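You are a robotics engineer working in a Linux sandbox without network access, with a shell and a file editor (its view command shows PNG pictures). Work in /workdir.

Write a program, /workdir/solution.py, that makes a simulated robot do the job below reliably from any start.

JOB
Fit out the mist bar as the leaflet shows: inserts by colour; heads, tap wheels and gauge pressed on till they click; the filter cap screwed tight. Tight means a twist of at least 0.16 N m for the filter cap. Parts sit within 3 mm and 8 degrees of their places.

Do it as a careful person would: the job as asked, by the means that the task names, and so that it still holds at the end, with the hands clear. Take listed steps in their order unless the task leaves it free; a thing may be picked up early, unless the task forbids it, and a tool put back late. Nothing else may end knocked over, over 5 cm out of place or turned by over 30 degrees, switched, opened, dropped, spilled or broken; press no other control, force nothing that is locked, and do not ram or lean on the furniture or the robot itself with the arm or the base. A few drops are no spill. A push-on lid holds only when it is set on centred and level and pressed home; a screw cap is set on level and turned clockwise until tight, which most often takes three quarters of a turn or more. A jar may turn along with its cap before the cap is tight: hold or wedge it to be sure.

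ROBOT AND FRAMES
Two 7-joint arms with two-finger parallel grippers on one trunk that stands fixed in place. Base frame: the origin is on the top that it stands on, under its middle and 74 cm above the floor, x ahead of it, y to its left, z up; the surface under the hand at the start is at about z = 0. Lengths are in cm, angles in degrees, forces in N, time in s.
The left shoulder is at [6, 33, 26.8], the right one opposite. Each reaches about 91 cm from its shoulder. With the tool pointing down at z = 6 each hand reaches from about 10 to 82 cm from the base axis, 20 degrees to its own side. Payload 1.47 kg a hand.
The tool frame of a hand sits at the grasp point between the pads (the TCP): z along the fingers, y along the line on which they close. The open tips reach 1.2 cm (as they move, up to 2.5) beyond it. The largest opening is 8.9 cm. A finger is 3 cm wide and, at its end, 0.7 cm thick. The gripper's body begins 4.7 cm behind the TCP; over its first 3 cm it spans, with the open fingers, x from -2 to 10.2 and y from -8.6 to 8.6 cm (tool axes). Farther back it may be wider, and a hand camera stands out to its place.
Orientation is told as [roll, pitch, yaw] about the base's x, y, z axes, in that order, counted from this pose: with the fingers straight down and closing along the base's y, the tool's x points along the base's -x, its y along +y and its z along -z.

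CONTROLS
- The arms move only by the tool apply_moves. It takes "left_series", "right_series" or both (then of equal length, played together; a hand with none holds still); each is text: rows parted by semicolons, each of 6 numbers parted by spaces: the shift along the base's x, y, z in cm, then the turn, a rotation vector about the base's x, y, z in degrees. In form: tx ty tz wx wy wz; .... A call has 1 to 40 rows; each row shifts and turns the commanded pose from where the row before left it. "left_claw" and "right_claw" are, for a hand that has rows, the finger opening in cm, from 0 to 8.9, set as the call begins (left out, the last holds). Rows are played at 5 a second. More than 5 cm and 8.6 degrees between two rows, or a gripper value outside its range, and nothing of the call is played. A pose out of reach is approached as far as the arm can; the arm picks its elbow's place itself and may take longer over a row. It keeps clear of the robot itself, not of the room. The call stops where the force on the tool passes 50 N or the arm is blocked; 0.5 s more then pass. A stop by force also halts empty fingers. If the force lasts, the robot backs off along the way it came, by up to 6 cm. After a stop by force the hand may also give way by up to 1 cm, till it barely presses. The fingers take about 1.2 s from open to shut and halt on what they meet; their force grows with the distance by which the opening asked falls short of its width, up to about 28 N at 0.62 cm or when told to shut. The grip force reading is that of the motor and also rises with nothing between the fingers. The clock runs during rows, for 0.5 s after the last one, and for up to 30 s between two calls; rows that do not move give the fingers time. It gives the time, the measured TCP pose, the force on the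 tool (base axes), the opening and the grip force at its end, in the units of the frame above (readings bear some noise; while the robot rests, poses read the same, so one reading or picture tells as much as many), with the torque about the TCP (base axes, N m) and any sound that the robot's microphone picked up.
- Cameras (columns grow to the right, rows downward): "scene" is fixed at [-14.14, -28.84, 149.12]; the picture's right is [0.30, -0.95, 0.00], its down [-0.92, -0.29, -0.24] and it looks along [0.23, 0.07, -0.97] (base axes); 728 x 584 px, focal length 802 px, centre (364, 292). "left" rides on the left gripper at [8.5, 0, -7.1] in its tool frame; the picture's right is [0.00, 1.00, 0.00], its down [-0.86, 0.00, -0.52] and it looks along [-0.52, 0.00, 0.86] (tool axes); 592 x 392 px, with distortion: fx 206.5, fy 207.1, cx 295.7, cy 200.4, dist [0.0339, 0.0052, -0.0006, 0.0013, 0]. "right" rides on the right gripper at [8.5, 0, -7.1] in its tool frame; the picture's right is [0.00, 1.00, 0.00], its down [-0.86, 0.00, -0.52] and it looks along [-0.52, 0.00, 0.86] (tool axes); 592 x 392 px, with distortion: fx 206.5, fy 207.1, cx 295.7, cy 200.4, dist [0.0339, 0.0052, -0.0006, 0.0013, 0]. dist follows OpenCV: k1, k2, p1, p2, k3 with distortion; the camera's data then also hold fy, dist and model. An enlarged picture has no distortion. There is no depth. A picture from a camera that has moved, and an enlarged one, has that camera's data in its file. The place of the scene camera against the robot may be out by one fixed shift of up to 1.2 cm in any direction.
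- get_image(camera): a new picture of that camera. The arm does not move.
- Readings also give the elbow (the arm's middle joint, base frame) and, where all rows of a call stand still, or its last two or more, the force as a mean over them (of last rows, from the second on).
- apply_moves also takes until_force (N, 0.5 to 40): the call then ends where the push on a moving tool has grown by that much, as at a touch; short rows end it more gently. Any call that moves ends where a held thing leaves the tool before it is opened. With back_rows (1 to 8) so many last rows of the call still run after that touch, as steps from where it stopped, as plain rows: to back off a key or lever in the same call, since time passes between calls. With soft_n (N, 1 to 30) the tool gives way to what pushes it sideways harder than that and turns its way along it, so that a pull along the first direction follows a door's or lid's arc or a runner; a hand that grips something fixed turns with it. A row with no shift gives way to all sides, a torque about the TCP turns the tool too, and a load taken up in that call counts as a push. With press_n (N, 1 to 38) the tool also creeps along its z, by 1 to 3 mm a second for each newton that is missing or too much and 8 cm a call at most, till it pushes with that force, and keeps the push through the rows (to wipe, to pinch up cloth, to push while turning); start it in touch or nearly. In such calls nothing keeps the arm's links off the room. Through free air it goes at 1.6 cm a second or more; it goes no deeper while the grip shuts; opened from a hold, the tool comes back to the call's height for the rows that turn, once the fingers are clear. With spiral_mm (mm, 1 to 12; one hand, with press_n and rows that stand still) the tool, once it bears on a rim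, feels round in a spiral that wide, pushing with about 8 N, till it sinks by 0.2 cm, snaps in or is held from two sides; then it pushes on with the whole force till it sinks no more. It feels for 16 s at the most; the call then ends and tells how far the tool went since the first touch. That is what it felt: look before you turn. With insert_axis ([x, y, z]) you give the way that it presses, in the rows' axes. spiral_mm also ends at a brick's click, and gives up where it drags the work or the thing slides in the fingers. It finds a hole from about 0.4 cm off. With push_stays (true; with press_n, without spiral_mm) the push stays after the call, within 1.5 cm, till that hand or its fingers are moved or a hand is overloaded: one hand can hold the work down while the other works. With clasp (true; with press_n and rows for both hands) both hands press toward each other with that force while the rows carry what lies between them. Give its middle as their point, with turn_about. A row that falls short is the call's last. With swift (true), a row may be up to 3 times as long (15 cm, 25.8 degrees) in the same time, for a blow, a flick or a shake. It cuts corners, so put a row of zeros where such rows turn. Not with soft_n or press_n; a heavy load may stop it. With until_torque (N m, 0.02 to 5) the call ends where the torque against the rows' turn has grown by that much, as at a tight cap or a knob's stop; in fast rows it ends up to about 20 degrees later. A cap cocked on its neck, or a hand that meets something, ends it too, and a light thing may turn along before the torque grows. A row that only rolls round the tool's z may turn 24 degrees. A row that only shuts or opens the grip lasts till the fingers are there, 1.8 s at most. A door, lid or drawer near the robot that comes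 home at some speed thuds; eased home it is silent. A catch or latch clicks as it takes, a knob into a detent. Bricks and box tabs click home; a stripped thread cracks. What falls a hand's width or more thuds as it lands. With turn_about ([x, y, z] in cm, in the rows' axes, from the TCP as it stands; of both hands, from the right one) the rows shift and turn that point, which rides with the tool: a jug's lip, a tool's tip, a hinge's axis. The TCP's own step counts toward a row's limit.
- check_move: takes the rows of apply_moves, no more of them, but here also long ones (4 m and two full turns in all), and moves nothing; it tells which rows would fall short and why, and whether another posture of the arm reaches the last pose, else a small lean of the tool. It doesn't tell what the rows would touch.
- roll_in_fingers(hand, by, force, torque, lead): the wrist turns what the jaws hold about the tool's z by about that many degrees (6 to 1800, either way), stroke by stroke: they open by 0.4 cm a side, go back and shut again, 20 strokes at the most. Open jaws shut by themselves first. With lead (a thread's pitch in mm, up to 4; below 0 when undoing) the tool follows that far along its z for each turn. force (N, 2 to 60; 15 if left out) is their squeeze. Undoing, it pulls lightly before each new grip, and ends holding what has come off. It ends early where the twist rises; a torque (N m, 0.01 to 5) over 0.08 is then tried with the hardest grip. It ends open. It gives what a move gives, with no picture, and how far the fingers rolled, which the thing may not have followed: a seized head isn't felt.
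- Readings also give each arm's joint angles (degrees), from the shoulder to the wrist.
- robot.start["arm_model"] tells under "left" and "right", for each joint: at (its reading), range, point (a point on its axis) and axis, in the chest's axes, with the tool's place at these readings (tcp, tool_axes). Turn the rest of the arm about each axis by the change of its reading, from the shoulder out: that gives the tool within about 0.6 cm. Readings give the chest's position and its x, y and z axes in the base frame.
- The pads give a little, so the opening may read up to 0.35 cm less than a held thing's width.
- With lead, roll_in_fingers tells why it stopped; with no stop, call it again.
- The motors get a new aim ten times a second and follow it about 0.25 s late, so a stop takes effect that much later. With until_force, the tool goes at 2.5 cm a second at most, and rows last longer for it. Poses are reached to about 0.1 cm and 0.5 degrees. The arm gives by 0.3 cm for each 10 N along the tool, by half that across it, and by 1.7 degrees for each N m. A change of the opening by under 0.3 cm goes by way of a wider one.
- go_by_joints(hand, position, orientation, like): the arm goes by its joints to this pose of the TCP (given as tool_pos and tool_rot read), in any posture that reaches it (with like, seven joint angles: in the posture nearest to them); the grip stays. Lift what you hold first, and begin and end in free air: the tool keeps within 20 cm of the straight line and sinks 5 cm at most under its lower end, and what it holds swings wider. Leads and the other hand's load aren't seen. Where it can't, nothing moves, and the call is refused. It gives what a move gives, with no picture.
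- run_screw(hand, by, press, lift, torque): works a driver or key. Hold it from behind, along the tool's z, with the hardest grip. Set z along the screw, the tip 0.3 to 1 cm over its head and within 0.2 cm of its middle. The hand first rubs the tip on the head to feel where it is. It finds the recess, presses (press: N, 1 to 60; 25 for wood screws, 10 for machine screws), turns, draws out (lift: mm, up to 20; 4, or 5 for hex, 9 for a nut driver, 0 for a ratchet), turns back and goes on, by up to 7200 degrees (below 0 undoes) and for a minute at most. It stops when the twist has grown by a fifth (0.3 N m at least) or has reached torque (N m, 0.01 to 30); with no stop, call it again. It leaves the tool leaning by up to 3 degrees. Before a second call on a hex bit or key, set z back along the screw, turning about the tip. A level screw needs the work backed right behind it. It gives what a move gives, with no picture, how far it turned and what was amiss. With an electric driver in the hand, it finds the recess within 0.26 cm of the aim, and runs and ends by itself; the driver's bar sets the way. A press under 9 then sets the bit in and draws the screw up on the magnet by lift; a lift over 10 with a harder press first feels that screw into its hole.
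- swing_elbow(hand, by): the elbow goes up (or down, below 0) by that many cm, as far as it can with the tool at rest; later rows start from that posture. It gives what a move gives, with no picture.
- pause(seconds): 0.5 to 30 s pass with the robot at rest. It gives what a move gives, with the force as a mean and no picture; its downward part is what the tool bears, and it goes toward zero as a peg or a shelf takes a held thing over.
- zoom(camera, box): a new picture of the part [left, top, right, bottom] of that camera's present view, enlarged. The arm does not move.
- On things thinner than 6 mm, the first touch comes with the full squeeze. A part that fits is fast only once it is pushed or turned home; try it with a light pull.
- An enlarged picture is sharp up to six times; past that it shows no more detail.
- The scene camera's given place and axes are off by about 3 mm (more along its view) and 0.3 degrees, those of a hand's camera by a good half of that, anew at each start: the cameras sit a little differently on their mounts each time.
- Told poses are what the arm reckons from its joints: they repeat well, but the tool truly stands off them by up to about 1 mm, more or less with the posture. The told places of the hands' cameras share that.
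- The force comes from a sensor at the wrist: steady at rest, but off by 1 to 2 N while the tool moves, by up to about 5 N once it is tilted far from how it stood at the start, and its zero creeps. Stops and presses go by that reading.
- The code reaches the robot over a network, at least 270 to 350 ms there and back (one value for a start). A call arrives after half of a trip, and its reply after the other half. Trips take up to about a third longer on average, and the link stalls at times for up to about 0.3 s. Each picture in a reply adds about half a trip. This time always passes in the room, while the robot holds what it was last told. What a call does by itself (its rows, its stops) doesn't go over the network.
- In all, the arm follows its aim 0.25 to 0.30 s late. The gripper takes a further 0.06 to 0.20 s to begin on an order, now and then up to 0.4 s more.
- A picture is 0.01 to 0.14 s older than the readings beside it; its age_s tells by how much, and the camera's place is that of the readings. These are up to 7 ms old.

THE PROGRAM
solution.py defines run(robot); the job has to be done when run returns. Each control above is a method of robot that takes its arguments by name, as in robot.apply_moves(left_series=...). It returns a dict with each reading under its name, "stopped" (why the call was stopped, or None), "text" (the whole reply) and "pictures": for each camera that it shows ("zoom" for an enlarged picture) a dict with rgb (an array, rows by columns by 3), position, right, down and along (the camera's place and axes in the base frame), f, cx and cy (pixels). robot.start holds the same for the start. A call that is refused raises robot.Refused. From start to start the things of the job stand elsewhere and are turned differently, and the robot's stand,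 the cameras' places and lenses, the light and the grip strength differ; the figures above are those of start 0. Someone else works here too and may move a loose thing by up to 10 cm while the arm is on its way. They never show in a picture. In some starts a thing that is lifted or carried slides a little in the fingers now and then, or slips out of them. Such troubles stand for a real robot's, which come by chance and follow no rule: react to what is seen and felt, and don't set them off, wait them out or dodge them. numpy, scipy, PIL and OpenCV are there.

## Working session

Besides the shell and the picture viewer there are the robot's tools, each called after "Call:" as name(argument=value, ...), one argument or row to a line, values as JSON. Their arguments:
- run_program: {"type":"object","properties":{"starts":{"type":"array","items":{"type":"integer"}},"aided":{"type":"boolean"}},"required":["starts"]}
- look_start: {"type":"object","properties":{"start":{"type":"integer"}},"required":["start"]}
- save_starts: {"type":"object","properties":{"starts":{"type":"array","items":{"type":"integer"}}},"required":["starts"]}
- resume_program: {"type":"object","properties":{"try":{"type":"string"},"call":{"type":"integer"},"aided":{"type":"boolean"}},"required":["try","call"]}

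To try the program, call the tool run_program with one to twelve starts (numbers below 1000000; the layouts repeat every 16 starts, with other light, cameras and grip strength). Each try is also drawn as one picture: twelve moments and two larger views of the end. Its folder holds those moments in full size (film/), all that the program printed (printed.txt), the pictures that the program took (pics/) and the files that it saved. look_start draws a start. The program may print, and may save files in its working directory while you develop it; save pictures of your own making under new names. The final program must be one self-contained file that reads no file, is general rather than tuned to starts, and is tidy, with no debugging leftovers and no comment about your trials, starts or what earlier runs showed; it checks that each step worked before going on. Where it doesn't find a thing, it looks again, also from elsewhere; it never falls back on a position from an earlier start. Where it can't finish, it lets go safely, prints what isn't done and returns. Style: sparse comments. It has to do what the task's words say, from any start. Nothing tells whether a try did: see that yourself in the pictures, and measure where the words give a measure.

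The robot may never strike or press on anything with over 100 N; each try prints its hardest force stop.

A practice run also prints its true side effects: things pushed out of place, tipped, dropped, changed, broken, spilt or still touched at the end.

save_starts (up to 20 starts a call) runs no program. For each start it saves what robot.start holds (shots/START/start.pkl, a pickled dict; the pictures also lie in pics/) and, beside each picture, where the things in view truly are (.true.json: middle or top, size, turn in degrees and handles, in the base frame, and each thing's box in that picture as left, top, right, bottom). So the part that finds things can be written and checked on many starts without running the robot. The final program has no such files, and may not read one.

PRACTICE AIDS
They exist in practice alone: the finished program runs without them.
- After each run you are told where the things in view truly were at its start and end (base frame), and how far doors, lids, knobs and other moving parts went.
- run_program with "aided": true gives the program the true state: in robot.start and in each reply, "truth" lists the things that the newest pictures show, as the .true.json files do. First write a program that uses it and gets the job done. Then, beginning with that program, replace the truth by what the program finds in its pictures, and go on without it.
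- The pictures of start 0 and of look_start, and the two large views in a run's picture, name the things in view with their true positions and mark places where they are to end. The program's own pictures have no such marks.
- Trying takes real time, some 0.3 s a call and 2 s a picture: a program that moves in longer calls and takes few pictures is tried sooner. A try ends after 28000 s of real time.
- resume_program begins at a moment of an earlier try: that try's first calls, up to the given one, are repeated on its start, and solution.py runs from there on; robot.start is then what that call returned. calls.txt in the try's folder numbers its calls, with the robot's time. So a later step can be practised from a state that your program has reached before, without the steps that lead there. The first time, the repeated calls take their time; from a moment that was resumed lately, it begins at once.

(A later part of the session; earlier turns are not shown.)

Call:
run_program(
  starts=[168,184,160,161,162,163,165,167,170,172,174,175],
)

```text
start 168: the program ran to its end; ended at 925 s after 438 calls; force stops 0; side effects: none; picture: runs/033_start168/film.png
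truly, at the start (base frame, cm): mist bar middle [41.8, 0.5, 2.8], turned -89.0 degrees; red flow insert middle [14.8, -34.8, 1.5], turned -4.0 degrees; blue flow insert middle [32.1, -9.4, 1.5], turned 4.0 degrees; yellow flow insert middle [25.5, -28.8, 2.4], turned 85.0 degrees; blue flow insert middle [26.5, -45.3, 1.5], turned 24.0 degrees; red flow insert middle [32.0, -30.8, 2.4], turned -70.0 degrees; filter screen middle [21.0, 7.1, 2.1], turned -3.0 degrees; mist head middle [30.3, -37.8, 3.6], turned -112.0 degrees; tap wheel middle [38.2, 48.6, 0.9], turned -115.0 degrees; mist head middle [22.7, -1.1, 2.7], turned 114.0 degrees; tap wheel middle [47.0, 41.2, 1.8], turned -6.0 degrees; mist head middle [27.6, -7.1, 2.7], turned -132.0 degrees; tap wheel middle [17.8, 42.7, 0.9], turned -35.0 degrees; mist head middle [19.8, -23.5, 2.7], turned 179.0 degrees; tap wheel middle [38.7, 37.5, 1.8], turned -82.0 degrees; mist head middle [12.7, -25.4, 2.7], turned -146.0 degrees
truly, at the end (base frame, cm): mist bar middle [41.8, 0.5, 2.8], turned -89.0 degrees; blue flow insert middle [43.4, -9.0, 4.5], turned -23.0 degrees; filter screen middle [41.0, 14.6, 5.1], turned 57.0 degrees; mist head middle [43.2, 4.2, 5.7], turned -55.0 degrees; tap wheel middle [38.8, 4.1, 3.9], turned 174.0 degrees; mist head middle [43.4, -9.0, 5.7], turned 81.0 degrees; tap wheel middle [38.9, -4.7, 3.9], turned -62.0 degrees; mist head middle [43.4, -13.4, 5.7], turned -152.0 degrees; tap wheel middle [38.9, -0.3, 3.9], turned -104.0 degrees; mist head middle [43.3, -4.6, 5.7], turned 160.0 degrees; tap wheel middle [39.0, -9.1, 3.9], turned -149.0 degrees; mist head middle [43.3, -0.2, 5.7], turned -165.0 degrees; tap wheel middle [39.0, -13.5, 3.9], turned 61.0 degrees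; filter cap middle [41.0, 14.5, 6.2], turned 169.0 degrees; pressure gauge middle [41.1, 9.1, 4.4], turned -94.0 degrees; yellow painting shirt middle [38.9, -53.0, 3.3], its own corners (two of the hem, then the upper outer ends) [[30.5, -54.0, 0.2], [37.5, -52.6, 0.1], [43.4, -62.8, 0.1], [32.9, -45.6, 0.1]], the middle of its top edge [47.6, -55.6, 0.2], 21% lying open

start 184: the program ran to its end; ended at 1061 s after 513 calls; force stops 0; side effects: none; picture: runs/033_start184/film.png
truly, at the start (base frame, cm): mist bar middle [41.8, 0.5, 2.8], turned -89.0 degrees; red flow insert middle [14.8, -34.8, 1.5], turned -4.0 degrees; blue flow insert middle [32.1, -9.4, 1.5], turned 4.0 degrees; yellow flow insert middle [25.5, -28.8, 2.4], turned 85.0 degrees; blue flow insert middle [26.5, -45.3, 1.5], turned 24.0 degrees; red flow insert middle [32.0, -30.8, 2.4], turned -70.0 degrees; filter screen middle [21.0, 7.1, 2.1], turned -3.0 degrees; mist head middle [30.3, -37.8, 3.6], turned -112.0 degrees; tap wheel middle [38.2, 48.6, 0.9], turned -115.0 degrees; mist head middle [22.7, -1.1, 2.7], turned 114.0 degrees; tap wheel middle [47.0, 41.2, 1.8], turned -6.0 degrees; mist head middle [27.6, -7.1, 2.7], turned -132.0 degrees; mist head middle [19.8, -23.5, 2.7], turned 179.0 degrees; tap wheel middle [38.7, 37.5, 1.8], turned -82.0 degrees; mist head middle [12.7, -25.4, 2.7], turned -146.0 degrees; tap wheel middle [29.8, 6.8, 0.9], turned 42.0 degrees
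truly, at the end (base frame, cm): mist bar middle [41.7, 0.6, 2.8], turned -89.0 degrees; filter screen middle [41.0, 14.6, 5.1], turned 28.0 degrees; mist head middle [43.2, 4.2, 5.7], turned -52.0 degrees; tap wheel middle [38.9, -4.7, 3.9], turned 171.0 degrees; mist head middle [43.3, -9.0, 5.7], turned 82.0 degrees; tap wheel middle [38.8, 4.1, 3.9], turned -136.0 degrees; mist head middle [43.4, -13.4, 5.7], turned -151.0 degrees; tap wheel middle [38.8, -0.3, 3.9], turned -134.0 degrees; mist head middle [43.3, -4.6, 5.7], turned 161.0 degrees; tap wheel middle [38.9, -9.1, 3.9], turned -149.0 degrees; mist head middle [43.2, -0.2, 5.7], turned -148.0 degrees; tap wheel middle [39.0, -13.5, 3.9], turned 31.0 degrees; filter cap middle [41.0, 14.6, 6.2], turned 177.0 degrees; pressure gauge middle [41.0, 9.2, 4.4], turned -94.0 degrees; yellow painting shirt middle [38.9, -53.0, 3.3], its own corners (two of the hem, then the upper outer ends) [[30.5, -54.0, 0.2], [37.5, -52.6, 0.1], [43.4, -62.8, 0.1], [32.9, -45.6, 0.1]], the middle of its top edge [47.6, -55.6, 0.2], 21% lying open; filter and tap board middle [37.3, 31.5, 0.5], turned -90.0 degrees
the left arm stopped on its way
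the wheel is not where it should be
the right arm stopped on its way
the blue insert is not where it should be

start 160: the program ran to its end; ended at 1037 s after 497 calls; force stops 0; side effects: none; picture: runs/033_start160/film.png
truly, at the start (base frame, cm): mist bar middle [38.8, -9.2, 2.8], turned -97.0 degrees; red flow insert middle [14.0, -45.0, 1.5], turned 55.0 degrees; blue flow insert middle [35.6, -37.2, 2.4], turned -95.0 degrees; yellow flow insert middle [20.8, -20.5, 1.5], turned 127.0 degrees; blue flow insert middle [15.2, -49.8, 1.5], turned 44.0 degrees; red flow insert middle [35.9, -46.0, 2.4], turned -55.0 degrees; filter screen middle [12.5, 25.8, 2.1], turned 40.0 degrees; mist head middle [56.4, -50.1, 1.4], turned -140.0 degrees; tap wheel middle [31.2, 34.8, 0.9], turned -14.0 degrees; mist head middle [46.5, -33.0, 3.6], turned -150.0 degrees; tap wheel middle [36.4, 22.0, 1.8], turned 41.0 degrees; mist head middle [30.2, -45.6, 3.6], turned -17.0 degrees; tap wheel middle [24.7, -9.2, 0.9], turned -120.0 degrees; mist head middle [19.4, -15.6, 2.7], turned 15.0 degrees; tap wheel middle [45.1, 20.1, 1.8], turned -22.0 degrees; mist head middle [19.6, -39.6, 1.4], turned 88.0 degrees
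truly, at the end (base frame, cm): mist bar middle [38.7, -9.2, 2.8], turned -97.0 degrees; blue flow insert middle [39.1, -19.0, 4.5], turned -92.0 degrees; filter screen middle [39.8, 4.7, 5.1], turned 7.0 degrees; mist head middle [40.7, -5.8, 5.7], turned -66.0 degrees; tap wheel middle [36.3, -5.3, 3.9], turned -98.0 degrees; mist head middle [38.6, -23.3, 5.7], turned -122.0 degrees; tap wheel middle [35.8, -9.6, 3.9], turned 9.0 degrees; mist head middle [39.6, -14.5, 5.7], turned 35.0 degrees; tap wheel middle [34.2, -22.7, 3.9], turned -148.0 degrees; mist head middle [39.1, -18.8, 5.8], turned -17.0 degrees; tap wheel middle [35.2, -14.0, 3.9], turned -84.0 degrees; mist head middle [40.1, -10.2, 5.7], turned -10.0 degrees; tap wheel middle [34.7, -18.4, 3.9], turned -148.0 degrees; filter cap middle [39.8, 4.8, 6.2], turned -53.0 degrees; pressure gauge middle [39.2, -0.6, 4.4], turned 35.0 degrees; yellow painting shirt middle [38.9, -63.0, 3.3], its own corners (two of the hem, then the upper outer ends) [[30.5, -64.0, 0.2], [37.5, -62.6, 0.1], [43.4, -72.8, 0.1], [32.9, -55.6, 0.1]], the middle of its top edge [47.6, -65.6, 0.2], 21% lying open
the head is not where it should be

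start 161: the program ran to its end; ended at 869 s after 423 calls; force stops 0; side effects: none; picture: runs/033_start161/film.png
truly, at the start (base frame, cm): mist bar middle [38.9, 19.1, 2.8], turned -87.0 degrees; red flow insert middle [24.1, -9.5, 2.4], turned 88.0 degrees; blue flow insert middle [33.3, -5.3, 2.4], turned -91.0 degrees; yellow flow insert middle [23.7, 0.8, 0.6], turned -166.0 degrees; blue flow insert middle [18.3, -26.7, 1.5], turned -173.0 degrees; red flow insert middle [32.7, -16.8, 2.4], turned -129.0 degrees; filter screen middle [28.8, 36.5, 2.1], turned -132.0 degrees; mist head middle [48.1, -21.5, 3.6], turned -82.0 degrees; tap wheel middle [27.6, 26.1, 0.9], turned -19.0 degrees; mist head middle [39.9, -18.3, 3.6], turned 103.0 degrees; tap wheel middle [49.1, 43.4, 1.8], turned -8.0 degrees; mist head middle [19.1, 11.7, 2.7], turned 59.0 degrees; tap wheel middle [27.2, 19.3, 0.9], turned 18.0 degrees; mist head middle [11.6, -8.5, 2.7], turned -105.0 degrees; tap wheel middle [18.7, 49.3, 0.9], turned -20.0 degrees; mist head middle [25.8, 5.4, 2.7], turned 115.0 degrees
truly, at the end (base frame, cm): mist bar middle [38.9, 19.1, 2.8], turned -87.0 degrees; filter screen middle [37.7, 33.0, 5.1], turned -139.0 degrees; mist head middle [40.2, 22.9, 5.8], turned -36.0 degrees; tap wheel middle [36.4, 9.4, 3.9], turned -43.0 degrees; mist head middle [40.6, 14.0, 5.7], turned 128.0 degrees; tap wheel middle [36.2, 13.8, 3.9], turned -35.0 degrees; mist head middle [40.8, 9.6, 5.7], turned 90.0 degrees; tap wheel middle [36.6, 5.0, 3.9], turned 38.0 degrees; mist head middle [40.4, 18.5, 5.8], turned -119.0 degrees; tap wheel middle [35.8, 22.6, 3.9], turned -84.0 degrees; mist head middle [41.0, 5.2, 5.7], turned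 127.0 degrees; tap wheel middle [36.0, 18.2, 3.9], turned -164.0 degrees; filter cap middle [37.6, 33.1, 6.2], turned -158.0 degrees; pressure gauge middle [37.9, 27.7, 4.4], turned 150.0 degrees; filter and tap board middle [36.3, 53.3, 0.5], turned -90.0 degrees; yellow painting shirt middle [38.9, -33.0, 3.3], its own corners (two of the hem, then the upper outer ends) [[30.5, -34.0, 0.2], [37.5, -32.6, 0.1], [43.4, -42.8, 0.1], [32.9, -25.6, 0.1]], the middle of its top edge [47.6, -35.6, 0.2], 21% lying open

start 162: the program ran to its end; ended at 907 s after 429 calls; force stops 0; side effects: none; picture: runs/033_start162/film.png
truly, at the start (base frame, cm): mist bar middle [42.8, 8.2, 2.8], turned -91.0 degrees; blue flow insert middle [29.3, -18.8, 2.4], turned 160.0 degrees; blue flow insert middle [24.1, -30.5, 2.4], turned 66.0 degrees; red flow insert middle [33.1, -21.5, 2.4], turned -90.0 degrees; filter screen middle [17.6, 34.9, 2.1], turned -133.0 degrees; mist head middle [46.4, -20.5, 3.6], turned 152.0 degrees; tap wheel middle [22.4, 26.6, 0.9], turned 35.0 degrees; mist head middle [36.6, -28.7, 3.6], turned 32.0 degrees; tap wheel middle [37.1, 47.6, 1.8], turned -78.0 degrees; tap wheel middle [36.5, 40.1, 1.8], turned -158.0 degrees; mist head middle [21.6, 2.2, 2.7], turned -135.0 degrees; tap wheel middle [29.5, 57.7, 0.9], turned 163.0 degrees; mist head middle [33.1, -12.6, 3.6], turned 159.0 degrees; tap wheel middle [17.2, 46.3, 0.9], turned -117.0 degrees; filter cap middle [28.6, 14.7, 1.6], turned 55.0 degrees; pressure gauge middle [30.7, 6.6, 1.4], turned 30.0 degrees
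truly, at the end (base frame, cm): mist bar middle [42.7, 8.2, 2.8], turned -91.0 degrees; filter screen middle [42.3, 22.1, 5.1], turned 172.0 degrees; mist head middle [44.1, -1.4, 5.7], turned 178.0 degrees; tap wheel middle [39.7, -5.8, 3.9], turned 33.0 degrees; mist head middle [44.2, 7.5, 5.8], turned 71.0 degrees; tap wheel middle [39.8, 3.0, 3.9], turned -148.0 degrees; mist head middle [44.3, 11.8, 5.7], turned -78.0 degrees; tap wheel middle [39.7, -1.4, 3.9], turned 142.0 degrees; mist head middle [44.2, 3.0, 5.7], turned -117.0 degrees; tap wheel middle [39.8, 7.4, 3.9], turned 86.0 degrees; mist head middle [44.1, -5.8, 5.7], turned 151.0 degrees; tap wheel middle [39.9, 11.8, 3.9], turned 163.0 degrees; filter cap middle [42.3, 22.2, 6.2], turned 84.0 degrees; pressure gauge middle [42.2, 16.8, 4.4], turned 46.0 degrees; yellow painting shirt middle [38.9, -43.0, 3.3], its own corners (two of the hem, then the upper outer ends) [[30.5, -43.9, 0.2], [37.5, -42.6, 0.1], [43.4, -52.7, 0.1], [32.9, -35.6, 0.1]], the middle of its top edge [47.6, -45.6, 0.2], 21% lying open; filter and tap board middle [36.5, 41.5, 0.5], turned -90.0 degrees

start 163: the program ran to its end; ended at 1400 s after 754 calls; force stops 0; side effects: none; picture: runs/033_start163/film.png
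truly, at the start (base frame, cm): mist bar middle [40.0, 5.0, 2.8], turned -90.0 degrees; red flow insert middle [26.7, -29.6, 2.4], turned -132.0 degrees; blue flow insert middle [32.9, -15.1, 1.5], turned 28.0 degrees; yellow flow insert middle [13.0, -18.7, 1.5], turned 72.0 degrees; blue flow insert middle [17.7, -33.0, 1.5], turned -150.0 degrees; red flow insert middle [37.0, -30.6, 2.4], turned -171.0 degrees; filter screen middle [48.9, 23.3, 2.1], turned -3.0 degrees; mist head middle [27.9, -39.2, 1.4], turned 1.0 degrees; tap wheel middle [30.4, 13.9, 0.9], turned 22.0 degrees; mist head middle [21.1, 10.7, 2.7], turned -173.0 degrees; tap wheel middle [49.2, 42.5, 1.8], turned -75.0 degrees; mist head middle [24.3, 4.5, 2.7], turned -101.0 degrees; tap wheel middle [32.9, 40.8, 1.8], turned -100.0 degrees; mist head middle [27.9, -18.5, 3.6], turned 66.0 degrees; tap wheel middle [56.7, 26.2, 0.9], turned 46.0 degrees; mist head middle [29.6, -2.8, 2.7], turned 154.0 degrees
truly, at the end (base frame, cm): mist bar middle [40.0, 5.0, 2.8], turned -90.0 degrees; filter screen middle [39.4, 19.0, 5.1], turned 24.0 degrees; mist head middle [41.5, 8.7, 5.7], turned 122.0 degrees; tap wheel middle [37.1, -9.0, 3.9], turned -3.0 degrees; mist head middle [41.5, 4.2, 5.7], turned -165.0 degrees; tap wheel middle [37.1, 8.6, 3.9], turned -52.0 degrees; mist head middle [41.5, -4.6, 5.7], turned -88.0 degrees; tap wheel middle [37.1, 4.2, 3.9], turned -163.0 degrees; mist head middle [41.5, -0.2, 5.7], turned 76.0 degrees; tap wheel middle [37.1, -4.6, 3.9], turned -140.0 degrees; mist head middle [41.5, -9.0, 5.7], turned 133.0 degrees; tap wheel middle [37.1, -0.2, 3.9], turned -127.0 degrees; filter cap middle [39.3, 19.0, 6.2], turned -89.0 degrees; pressure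 gauge middle [39.3, 13.6, 4.4], turned 166.0 degrees; yellow painting shirt middle [38.9, -48.0, 3.2], its own corners (two of the hem, then the upper outer ends) [[30.5, -49.0, 0.2], [37.5, -47.6, 0.1], [43.4, -57.8, 0.1], [32.9, -40.6, 0.1]], the middle of its top edge [47.6, -50.6, 0.2], 21% lying open; filter and tap board middle [36.5, 36.5, 0.5], turned -90.0 degrees
the wheel is not where it should be
the wheel left the fingers
the wheel is not where it should be
no wheel is to be found
the right arm stopped on its way
the blue insert is not where it should be

start 165: the program ran to its end; ended at 889 s after 408 calls; force stops 0; side effects: none; picture: runs/033_start165/film.png
truly, at the start (base frame, cm): mist bar middle [42.2, -8.9, 2.8], turned -85.0 degrees; red flow insert middle [19.8, -48.2, 1.5], turned -60.0 degrees; blue flow insert middle [30.1, -35.4, 2.4], turned -15.0 degrees; yellow flow insert middle [16.7, -31.9, 1.5], turned 8.0 degrees; blue flow insert middle [25.9, -55.7, 1.5], turned 159.0 degrees; red flow insert middle [30.4, -43.2, 2.4], turned -148.0 degrees; filter screen middle [30.0, -16.0, 2.1], turned -133.0 degrees; mist head middle [16.8, -36.6, 2.7], turned -133.0 degrees; tap wheel middle [16.8, 16.8, 0.9], turned 100.0 degrees; mist head middle [39.3, -51.3, 3.6], turned -26.0 degrees; tap wheel middle [17.9, 10.7, 0.9], turned 45.0 degrees; mist head middle [24.5, -48.6, 3.6], turned 24.0 degrees; tap wheel middle [33.1, 41.8, 0.9], turned -152.0 degrees; mist head middle [54.5, -42.3, 2.7], turned -60.0 degrees; tap wheel middle [23.7, -4.4, 0.9], turned 41.0 degrees; mist head middle [46.2, -32.0, 3.6], turned 31.0 degrees
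truly, at the end (base frame, cm): mist bar middle [42.1, -8.9, 2.8], turned -84.0 degrees; filter screen middle [40.1, 5.0, 5.1], turned -118.0 degrees; mist head middle [44.1, -13.9, 5.7], turned -63.0 degrees; tap wheel middle [39.3, -10.0, 3.9], turned 104.0 degrees; mist head middle [43.6, -9.5, 5.7], turned 9.0 degrees; tap wheel middle [39.7, -14.4, 3.9], turned 21.0 degrees; mist head middle [43.2, -5.1, 5.7], turned 100.0 degrees; tap wheel middle [38.8, -5.6, 3.9], turned 137.0 degrees; mist head middle [44.5, -18.3, 5.7], turned -59.0 degrees; tap wheel middle [40.6, -23.1, 3.9], turned 4.0 degrees; mist head middle [44.9, -22.7, 5.7], turned 51.0 degrees; tap wheel middle [40.1, -18.7, 3.9], turned 132.0 degrees; filter cap middle [40.1, 5.0, 6.2], turned -87.0 degrees; pressure gauge middle [40.6, -0.4, 4.4], turned 22.0 degrees; yellow painting shirt middle [38.9, -63.0, 3.3], its own corners (two of the hem, then the upper outer ends) [[30.5, -63.9, 0.2], [37.5, -62.6, 0.1], [43.4, -72.7, 0.1], [32.9, -55.6, 0.1]], the middle of its top edge [47.7, -65.6, 0.2], 21% lying open; mist head board middle [36.5, -41.5, 0.5], turned -90.0 degrees

start 167: the program ran to its end; ended at 965 s after 475 calls; force stops 0; side effects: none; picture: runs/033_start167/film.png
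truly, at the start (base frame, cm): mist bar middle [43.1, 4.7, 2.8], turned -94.0 degrees; red flow insert middle [25.9, -31.0, 2.4], turned -178.0 degrees; blue flow insert middle [31.7, -25.6, 2.4], turned -137.0 degrees; yellow flow insert middle [11.6, -15.3, 1.5], turned -28.0 degrees; blue flow insert middle [18.0, -34.0, 1.5], turned -79.0 degrees; red flow insert middle [30.6, -31.0, 2.4], turned -104.0 degrees; filter screen middle [53.4, 30.4, 2.1], turned -88.0 degrees; mist head middle [20.6, 0.5, 2.7], turned 115.0 degrees; mist head middle [44.2, -20.4, 3.6], turned 130.0 degrees; tap wheel middle [13.3, 41.0, 0.9], turned -152.0 degrees; mist head middle [41.6, -32.7, 3.6], turned -117.0 degrees; tap wheel middle [27.4, 17.8, 0.9], turned -127.0 degrees; mist head middle [29.4, -12.6, 2.7], turned 33.0 degrees; tap wheel middle [21.8, 45.4, 1.3], turned 13.0 degrees; mist head middle [15.8, -26.6, 2.7], turned -110.0 degrees; tap wheel middle [38.0, 52.5, 0.9], turned -88.0 degrees
truly, at the end (base frame, cm): mist bar middle [43.1, 4.7, 2.8], turned -94.0 degrees; filter screen middle [43.4, 18.7, 5.1], turned -104.0 degrees; mist head middle [44.2, -0.6, 5.7], turned 90.0 degrees; tap wheel middle [39.5, -4.7, 3.9], turned -130.0 degrees; mist head middle [43.6, -9.3, 5.8], turned 136.0 degrees; tap wheel middle [40.4, 8.5, 3.9], turned 113.0 degrees; mist head middle [44.5, 3.8, 5.7], turned -76.0 degrees; tap wheel middle [39.2, -9.1, 3.9], turned -110.0 degrees; mist head middle [43.9, -5.0, 5.7], turned 34.0 degrees; tap wheel middle [39.8, -0.3, 3.9], turned -66.0 degrees; mist head middle [44.8, 8.3, 5.8], turned -103.0 degrees; tap wheel middle [40.1, 4.1, 3.9], turned -151.0 degrees; filter cap middle [43.4, 18.7, 6.2], turned -36.0 degrees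; pressure gauge middle [43.0, 13.3, 4.4], turned 143.0 degrees; yellow painting shirt middle [38.9, -48.0, 3.3], its own corners (two of the hem, then the upper outer ends) [[30.5, -49.0, 0.2], [37.5, -47.6, 0.1], [43.4, -57.8, 0.1], [32.9, -40.6, 0.1]], the middle of its top edge [47.6, -50.6, 0.2], 21% lying open; filter and tap board middle [36.5, 36.5, 0.5], turned -90.0 degrees

start 170: the program ran to its end; ended at 890 s after 429 calls; force stops 0; side effects: none; picture: runs/033_start170/film.png
truly, at the start (base frame, cm): mist bar middle [36.4, -3.9, 2.8], turned -89.0 degrees; red flow insert middle [24.8, -40.6, 2.4], turned -118.0 degrees; blue flow insert middle [26.9, -27.6, 2.4], turned -147.0 degrees; yellow flow insert middle [26.3, -21.4, 1.5], turned 161.0 degrees; blue flow insert middle [23.8, -49.5, 1.5], turned -172.0 degrees; red flow insert middle [26.5, -36.5, 2.4], turned -113.0 degrees; mist head middle [19.9, -5.6, 2.7], turned -70.0 degrees; tap wheel middle [26.9, 10.8, 0.9], turned -8.0 degrees; mist head middle [48.7, -45.9, 2.7], turned 155.0 degrees; tap wheel middle [19.0, 4.3, 0.9], turned 161.0 degrees; mist head middle [52.6, -34.6, 2.7], turned 92.0 degrees; tap wheel middle [38.3, 36.4, 1.8], turned -2.0 degrees; mist head middle [21.2, -31.6, 3.6], turned 65.0 degrees; tap wheel middle [46.8, 23.5, 0.9], turned 9.0 degrees; mist head middle [17.2, -19.2, 2.7], turned -66.0 degrees; tap wheel middle [31.5, 25.1, 1.8], turned 21.0 degrees
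truly, at the end (base frame, cm): mist bar middle [36.3, -3.9, 2.8], turned -89.0 degrees; blue flow insert middle [38.0, -13.4, 4.5], turned -131.0 degrees; yellow flow insert middle [37.9, -9.1, 4.5], turned 162.0 degrees; filter screen middle [35.5, 10.0, 5.1], turned -160.0 degrees; mist head middle [38.0, -13.5, 5.7], turned -103.0 degrees; tap wheel middle [33.6, -13.5, 3.9], turned -79.0 degrees; mist head middle [37.8, -0.3, 5.7], turned -142.0 degrees; tap wheel middle [33.7, -17.9, 3.9], turned 134.0 degrees; mist head middle [37.8, -4.6, 5.8], turned -85.0 degrees; tap wheel middle [33.4, -0.3, 3.9], turned -81.0 degrees; mist head middle [37.9, -9.1, 5.7], turned 91.0 degrees; tap wheel middle [33.4, -4.7, 3.9], turned -7.0 degrees; mist head middle [38.0, -17.9, 5.7], turned -117.0 degrees; tap wheel middle [33.5, -9.1, 3.9], turned 9.0 degrees; filter cap middle [35.5, 10.1, 6.2], turned 176.0 degrees; pressure gauge middle [35.6, 4.7, 4.4], turned 30.0 degrees

start 172: the program ran to its end; ended at 953 s after 457 calls; force stops 0; side effects: none; picture: runs/033_start172/film.png
truly, at the start (base frame, cm): mist bar middle [39.3, 9.5, 2.8], turned -86.0 degrees; red flow insert middle [7.1, -11.7, 1.5], turned -8.0 degrees; blue flow insert middle [33.2, -13.3, 2.4], turned 22.0 degrees; yellow flow insert middle [22.3, -10.5, 1.5], turned -126.0 degrees; blue flow insert middle [27.4, -25.5, 2.4], turned -117.0 degrees; red flow insert middle [33.1, -21.5, 2.4], turned -90.0 degrees; filter screen middle [65.6, 28.6, 2.1], turned 64.0 degrees; mist head middle [60.0, -22.8, 2.7], turned 178.0 degrees; tap wheel middle [28.0, 22.4, 0.9], turned -108.0 degrees; mist head middle [48.0, -19.2, 3.6], turned 124.0 degrees; tap wheel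 middle [18.4, 32.4, 0.9], turned 117.0 degrees; mist head middle [13.5, -23.2, 2.7], turned 159.0 degrees; tap wheel middle [26.9, 54.4, 0.9], turned 24.0 degrees; mist head middle [24.0, 3.7, 2.7], turned -135.0 degrees; tap wheel middle [31.9, 37.6, 1.8], turned 96.0 degrees; mist head middle [15.4, -13.6, 2.7], turned -64.0 degrees
truly, at the end (base frame, cm): mist bar middle [39.3, 9.5, 2.8], turned -86.0 degrees; filter screen middle [37.7, 23.5, 5.1], turned 60.0 degrees; mist head middle [40.8, 8.9, 5.8], turned -143.0 degrees; tap wheel middle [37.4, -4.7, 3.9], turned -138.0 degrees; mist head middle [41.8, -4.4, 5.7], turned 141.0 degrees; tap wheel middle [36.4, 8.5, 3.9], turned 79.0 degrees; mist head middle [40.5, 13.2, 5.8], turned 141.0 degrees; tap wheel middle [36.1, 12.9, 3.9], turned -49.0 degrees; mist head middle [41.5, 0.0, 5.7], turned -117.0 degrees; tap wheel middle [37.1, -0.3, 3.9], turned 48.0 degrees; mist head middle [41.1, 4.4, 5.7], turned -73.0 degrees; tap wheel middle [36.8, 4.1, 3.9], turned -42.0 degrees; filter cap middle [37.7, 23.4, 6.2], turned 165.0 degrees; pressure gauge middle [38.1, 18.0, 4.4], turned 158.0 degrees; yellow painting shirt middle [38.9, -43.0, 3.3], its own corners (two of the hem, then the upper outer ends) [[30.5, -44.0, 0.2], [37.5, -42.6, 0.1], [43.4, -52.8, 0.1], [32.9, -35.6, 0.1]], the middle of its top edge [47.6, -45.6, 0.2], 21% lying open; filter and tap board middle [36.8, 40.2, 0.5], turned -91.0 degrees
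the wheel is not where it should be
the left arm stopped on its way
the cap is not where it should be

start 174: the program ran to its end; ended at 1089 s after 522 calls; force stops 0; side effects: none; picture: runs/033_start174/film.png
truly, at the start (base frame, cm): mist bar middle [42.0, -4.7, 2.8], turned -86.0 degrees; red flow insert middle [29.1, -37.4, 2.4], turned -45.0 degrees; blue flow insert middle [25.6, -14.6, 1.5], turned -67.0 degrees; yellow flow insert middle [12.5, -27.1, 1.5], turned -52.0 degrees; blue flow insert middle [18.7, -35.5, 1.5], turned 158.0 degrees; red flow insert middle [33.1, -36.5, 2.4], turned -90.0 degrees; filter screen middle [27.1, -10.2, 2.1], turned 47.0 degrees; mist head middle [30.7, -27.4, 3.6], turned 110.0 degrees; mist head middle [53.1, -40.6, 1.4], turned 89.0 degrees; tap wheel middle [26.8, 22.8, 1.8], turned -90.0 degrees; mist head middle [16.3, -40.5, 2.7], turned -17.0 degrees; tap wheel middle [57.8, 21.6, 0.9], turned -56.0 degrees; mist head middle [12.6, -48.4, 2.7], turned -114.0 degrees; tap wheel middle [32.0, -2.3, 0.9], turned 90.0 degrees; mist head middle [54.3, -36.3, 1.4], turned 93.0 degrees; tap wheel middle [36.7, 22.9, 1.8], turned 65.0 degrees
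truly, at the end (base frame, cm): mist bar middle [42.0, -4.7, 2.8], turned -86.0 degrees; filter screen middle [40.3, 9.2, 5.1], turned 48.0 degrees; mist head middle [44.5, -18.5, 5.7], turned 116.0 degrees; tap wheel middle [38.8, -1.4, 3.9], turned 38.0 degrees; mist head middle [43.2, -1.0, 5.7], turned 78.0 degrees; tap wheel middle [39.5, -10.1, 3.9], turned -127.0 degrees; mist head middle [44.2, -14.2, 5.7], turned 22.0 degrees; tap wheel middle [39.2, -5.7, 3.9], turned 110.0 degrees; mist head middle [43.9, -9.7, 5.8], turned -58.0 degrees; tap wheel middle [40.1, -18.9, 3.9], turned 57.0 degrees; mist head middle [43.6, -5.4, 5.7], turned 143.0 degrees; tap wheel middle [39.8, -14.5, 3.9], turned 73.0 degrees; filter cap middle [40.4, 9.2, 6.2], turned -45.0 degrees; pressure gauge middle [40.8, 3.8, 4.4], turned -54.0 degrees; yellow painting shirt middle [38.9, -58.0, 3.3], its own corners (two of the hem, then the upper outer ends) [[30.5, -59.0, 0.2], [37.5, -57.6, 0.1], [43.4, -67.8, 0.1], [32.9, -50.6, 0.1]], the middle of its top edge [47.6, -60.6, 0.2], 21% lying open; mist head board middle [36.5, -36.5, 0.5], turned -90.0 degrees
the wheel is not where it should be

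start 175: the program ran to its end; ended at 970 s after 476 calls; force stops 0; side effects: none; picture: runs/033_start175/film.png
truly, at the start (base frame, cm): mist bar middle [38.1, -11.1, 2.8], turned -84.0 degrees; red flow insert middle [27.1, -43.9, 2.4], turned 11.0 degrees; blue flow insert middle [28.9, -34.2, 2.4], turned 118.0 degrees; yellow flow insert middle [23.5, -32.9, 2.4], turned 35.0 degrees; blue flow insert middle [16.1, -50.5, 1.5], turned 130.0 degrees; red flow insert middle [31.2, -46.6, 2.4], turned -123.0 degrees; filter screen middle [25.0, -7.6, 2.1], turned -133.0 degrees; mist head middle [23.0, -26.9, 2.7], turned 69.0 degrees; tap wheel middle [25.0, 6.1, 0.9], turned -73.0 degrees; mist head middle [38.0, -36.4, 3.6], turned -119.0 degrees; tap wheel middle [33.0, 37.7, 0.9], turned -176.0 degrees; mist head middle [35.4, -41.9, 3.6], turned -110.0 degrees; tap wheel middle [18.7, 31.6, 0.9], turned -7.0 degrees; mist head middle [47.7, -51.0, 3.6], turned 156.0 degrees; tap wheel middle [45.9, 30.2, 1.8], turned 46.0 degrees; mist head middle [54.1, -45.8, 1.4], turned -89.0 degrees
truly, at the end (base frame, cm): mist bar middle [38.1, -11.0, 2.8], turned -84.0 degrees; blue flow insert middle [40.6, -20.4, 4.5], turned 148.0 degrees; yellow flow insert middle [40.1, -16.0, 4.5], turned 57.0 degrees; filter screen middle [36.0, 2.8, 5.1], turned -140.0 degrees; mist head middle [40.1, -16.0, 5.7], turned 71.0 degrees; tap wheel middle [36.2, -20.9, 3.9], turned -41.0 degrees; mist head middle [41.1, -24.8, 5.7], turned -106.0 degrees; tap wheel middle [34.8, -7.8, 3.9], turned 120.0 degrees; mist head middle [40.6, -20.4, 5.7], turned -72.0 degrees; tap wheel middle [35.3, -12.1, 3.9], turned -53.0 degrees; mist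 head middle [39.7, -11.7, 5.7], turned -145.0 degrees; tap wheel middle [35.8, -16.5, 3.9], turned -17.0 degrees; mist head middle [39.2, -7.3, 5.7], turned -74.0 degrees; tap wheel middle [36.7, -25.3, 3.9], turned 108.0 degrees; filter cap middle [35.9, 2.8, 6.2], turned -129.0 degrees; pressure gauge middle [36.5, -2.6, 4.4], turned -138.0 degrees
the screen is not where it should be
```

```bash
cd /workdir; cmp solution.py /tmp/solution_final_v9.py && echo same; grep -l "Not done\|Nothing is done" runs/033_*/printed.txt; for s in 160 163 172 174 175 184; do echo "== $s"; cat runs/033_start$s/printed.txt | cut -c1-120; done; grep -n "roll_in" runs/033_*/calls.txt; tail -25 runs/033_start163/calls.txt | tr '\n' ';'
```

```text
same
== 160
the head is not where it should be
== 163
the wheel is not where it should be
the wheel left the fingers
the wheel is not where it should be
no wheel is to be found
the right arm stopped on its way
the blue insert is not where it should be
== 172
the wheel is not where it should be
the left arm stopped on its way
the cap is not where it should be
== 174
the wheel is not where it should be
== 175
the screen is not where it should be
== 184
the left arm stopped on its way
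the wheel is not where it should be
the right arm stopped on its way
the blue insert is not where it should be
runs/033_start160/calls.txt:489:489 998.4 s roll_in_fingers
runs/033_start160/calls.txt:492:492 1025.1 s roll_in_fingers
runs/033_start161/calls.txt:415:415 831.9 s roll_in_fingers
runs/033_start161/calls.txt:418:418 859.8 s roll_in_fingers
runs/033_start162/calls.txt:421:421 869.0 s roll_in_fingers
runs/033_start162/calls.txt:424:424 896.7 s roll_in_fingers
runs/033_start163/calls.txt:731:731 1335.7 s roll_in_fingers
runs/033_start163/calls.txt:734:734 1365.1 s roll_in_fingers
runs/033_start165/calls.txt:400:400 848.1 s roll_in_fingers
runs/033_start165/calls.txt:403:403 878.2 s roll_in_fingers
runs/033_start167/calls.txt:467:467 926.9 s roll_in_fingers
runs/033_start167/calls.txt:470:470 954.9 s roll_in_fingers
runs/033_start168/calls.txt:430:430 886.3 s roll_in_fingers
runs/033_start168/calls.txt:433:433 914.8 s roll_in_fingers
runs/033_start170/calls.txt:421:421 851.5 s roll_in_fingers
runs/033_start170/calls.txt:424:424 879.3 s roll_in_fingers
runs/033_start172/calls.txt:449:449 913.0 s roll_in_fingers
runs/033_start172/calls.txt:452:452 942.6 s roll_in_fingers
runs/033_start174/calls.txt:514:514 1048.7 s roll_in_fingers
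runs/033_start174/calls.txt:517:517 1078.6 s roll_in_fingers
runs/033_start175/calls.txt:468:468 933.3 s roll_in_fingers
runs/033_start175/calls.txt:471:471 959.3 s roll_in_fingers
runs/033_start184/calls.txt:505:505 1020.7 s roll_in_fingers
runs/033_start184/calls.txt:508:508 1049.5 s roll_in_fingers
730 1268.3 s apply_moves;731 1335.7 s roll_in_fingers;732 1337.2 s apply_moves;733 1338.6 s apply_moves;734 1365.1 s roll_in_fingers;735 1366.4 s apply_moves;736 1368.8 s apply_moves;737 1371.8 s apply_moves;738 1373.0 s check_move;739 1375.4 s apply_moves;740 1375.8 s zoom;741 1377.0 s check_move;742 1379.0 s apply_moves;743 1379.4 s zoom;744 1383.3 s apply_moves;745 1385.4 s apply_moves;746 1385.8 s check_move;747 1388.2 s apply_moves;748 1388.5 s zoom;749 1390.4 s apply_moves;750 1392.5 s apply_moves;751 1394.3 s apply_moves;752 1396.4 s apply_moves;753 1396.8 s check_move;754 1400.2 s apply_moves;
```

View /workdir/runs/033_start163/film.png

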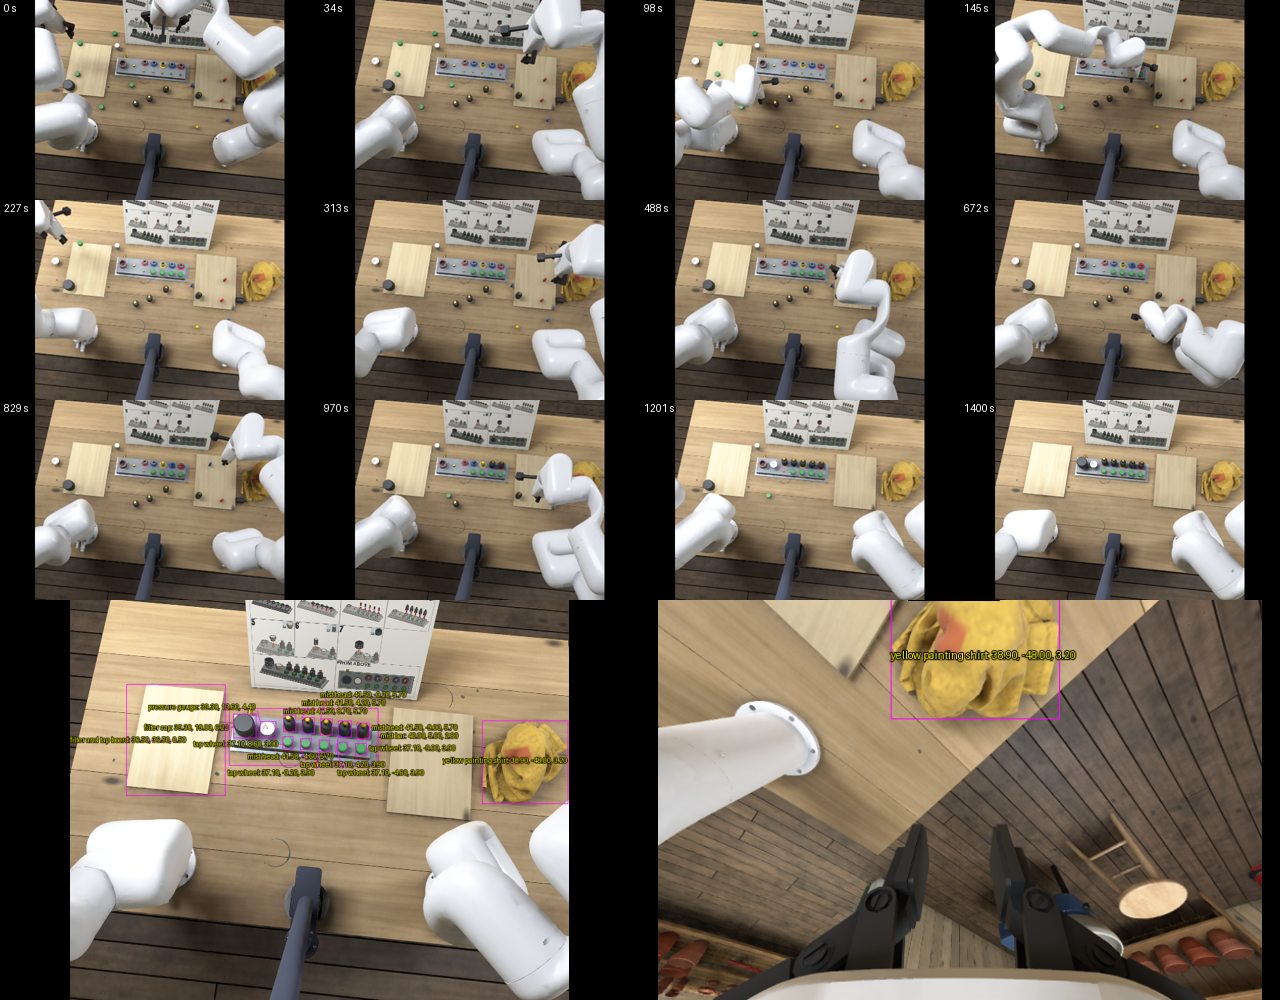

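View /workdir/runs/033_start168/film.png

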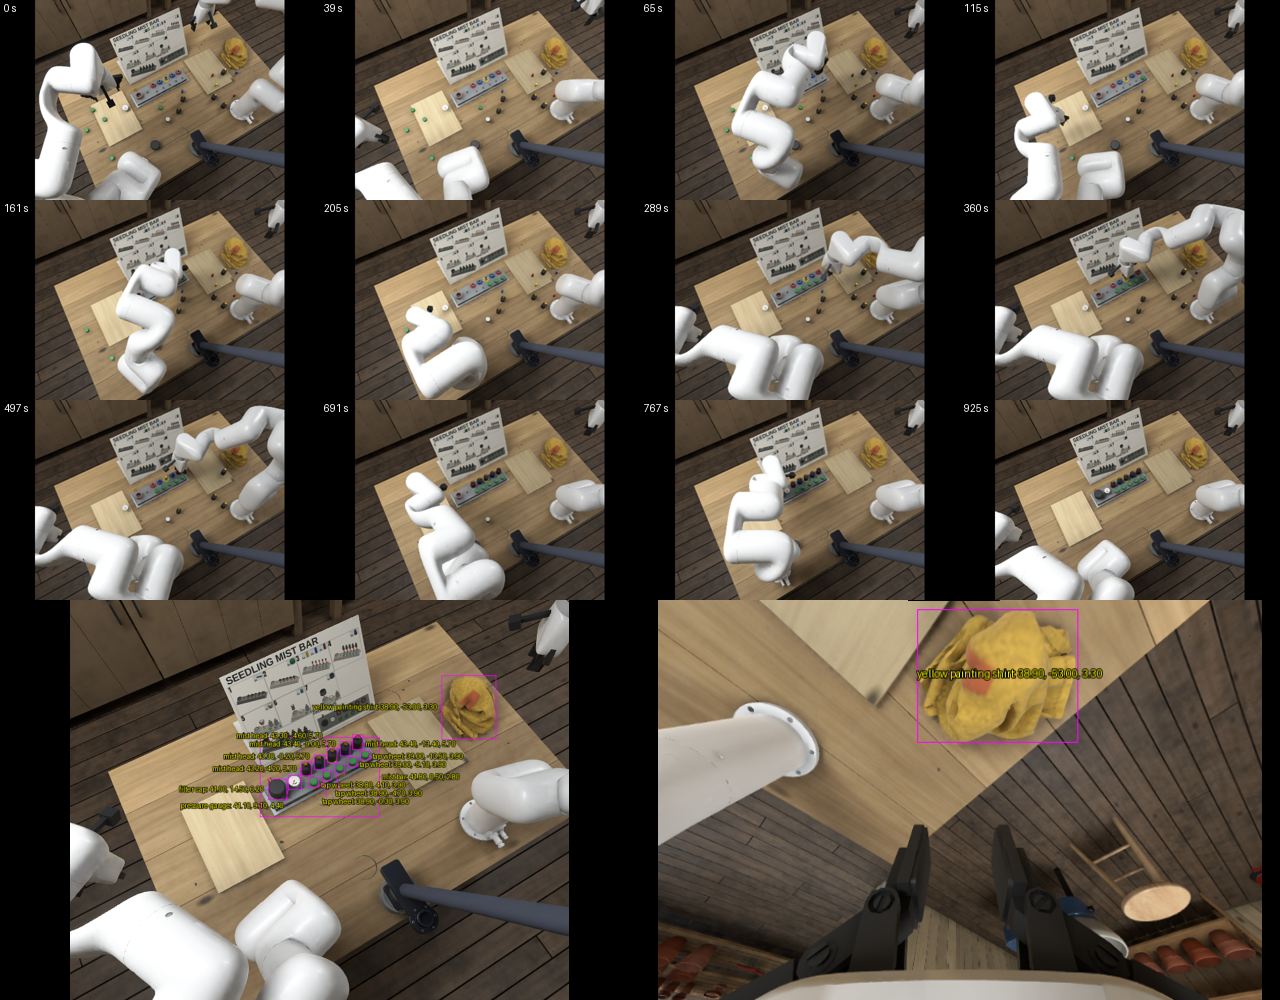

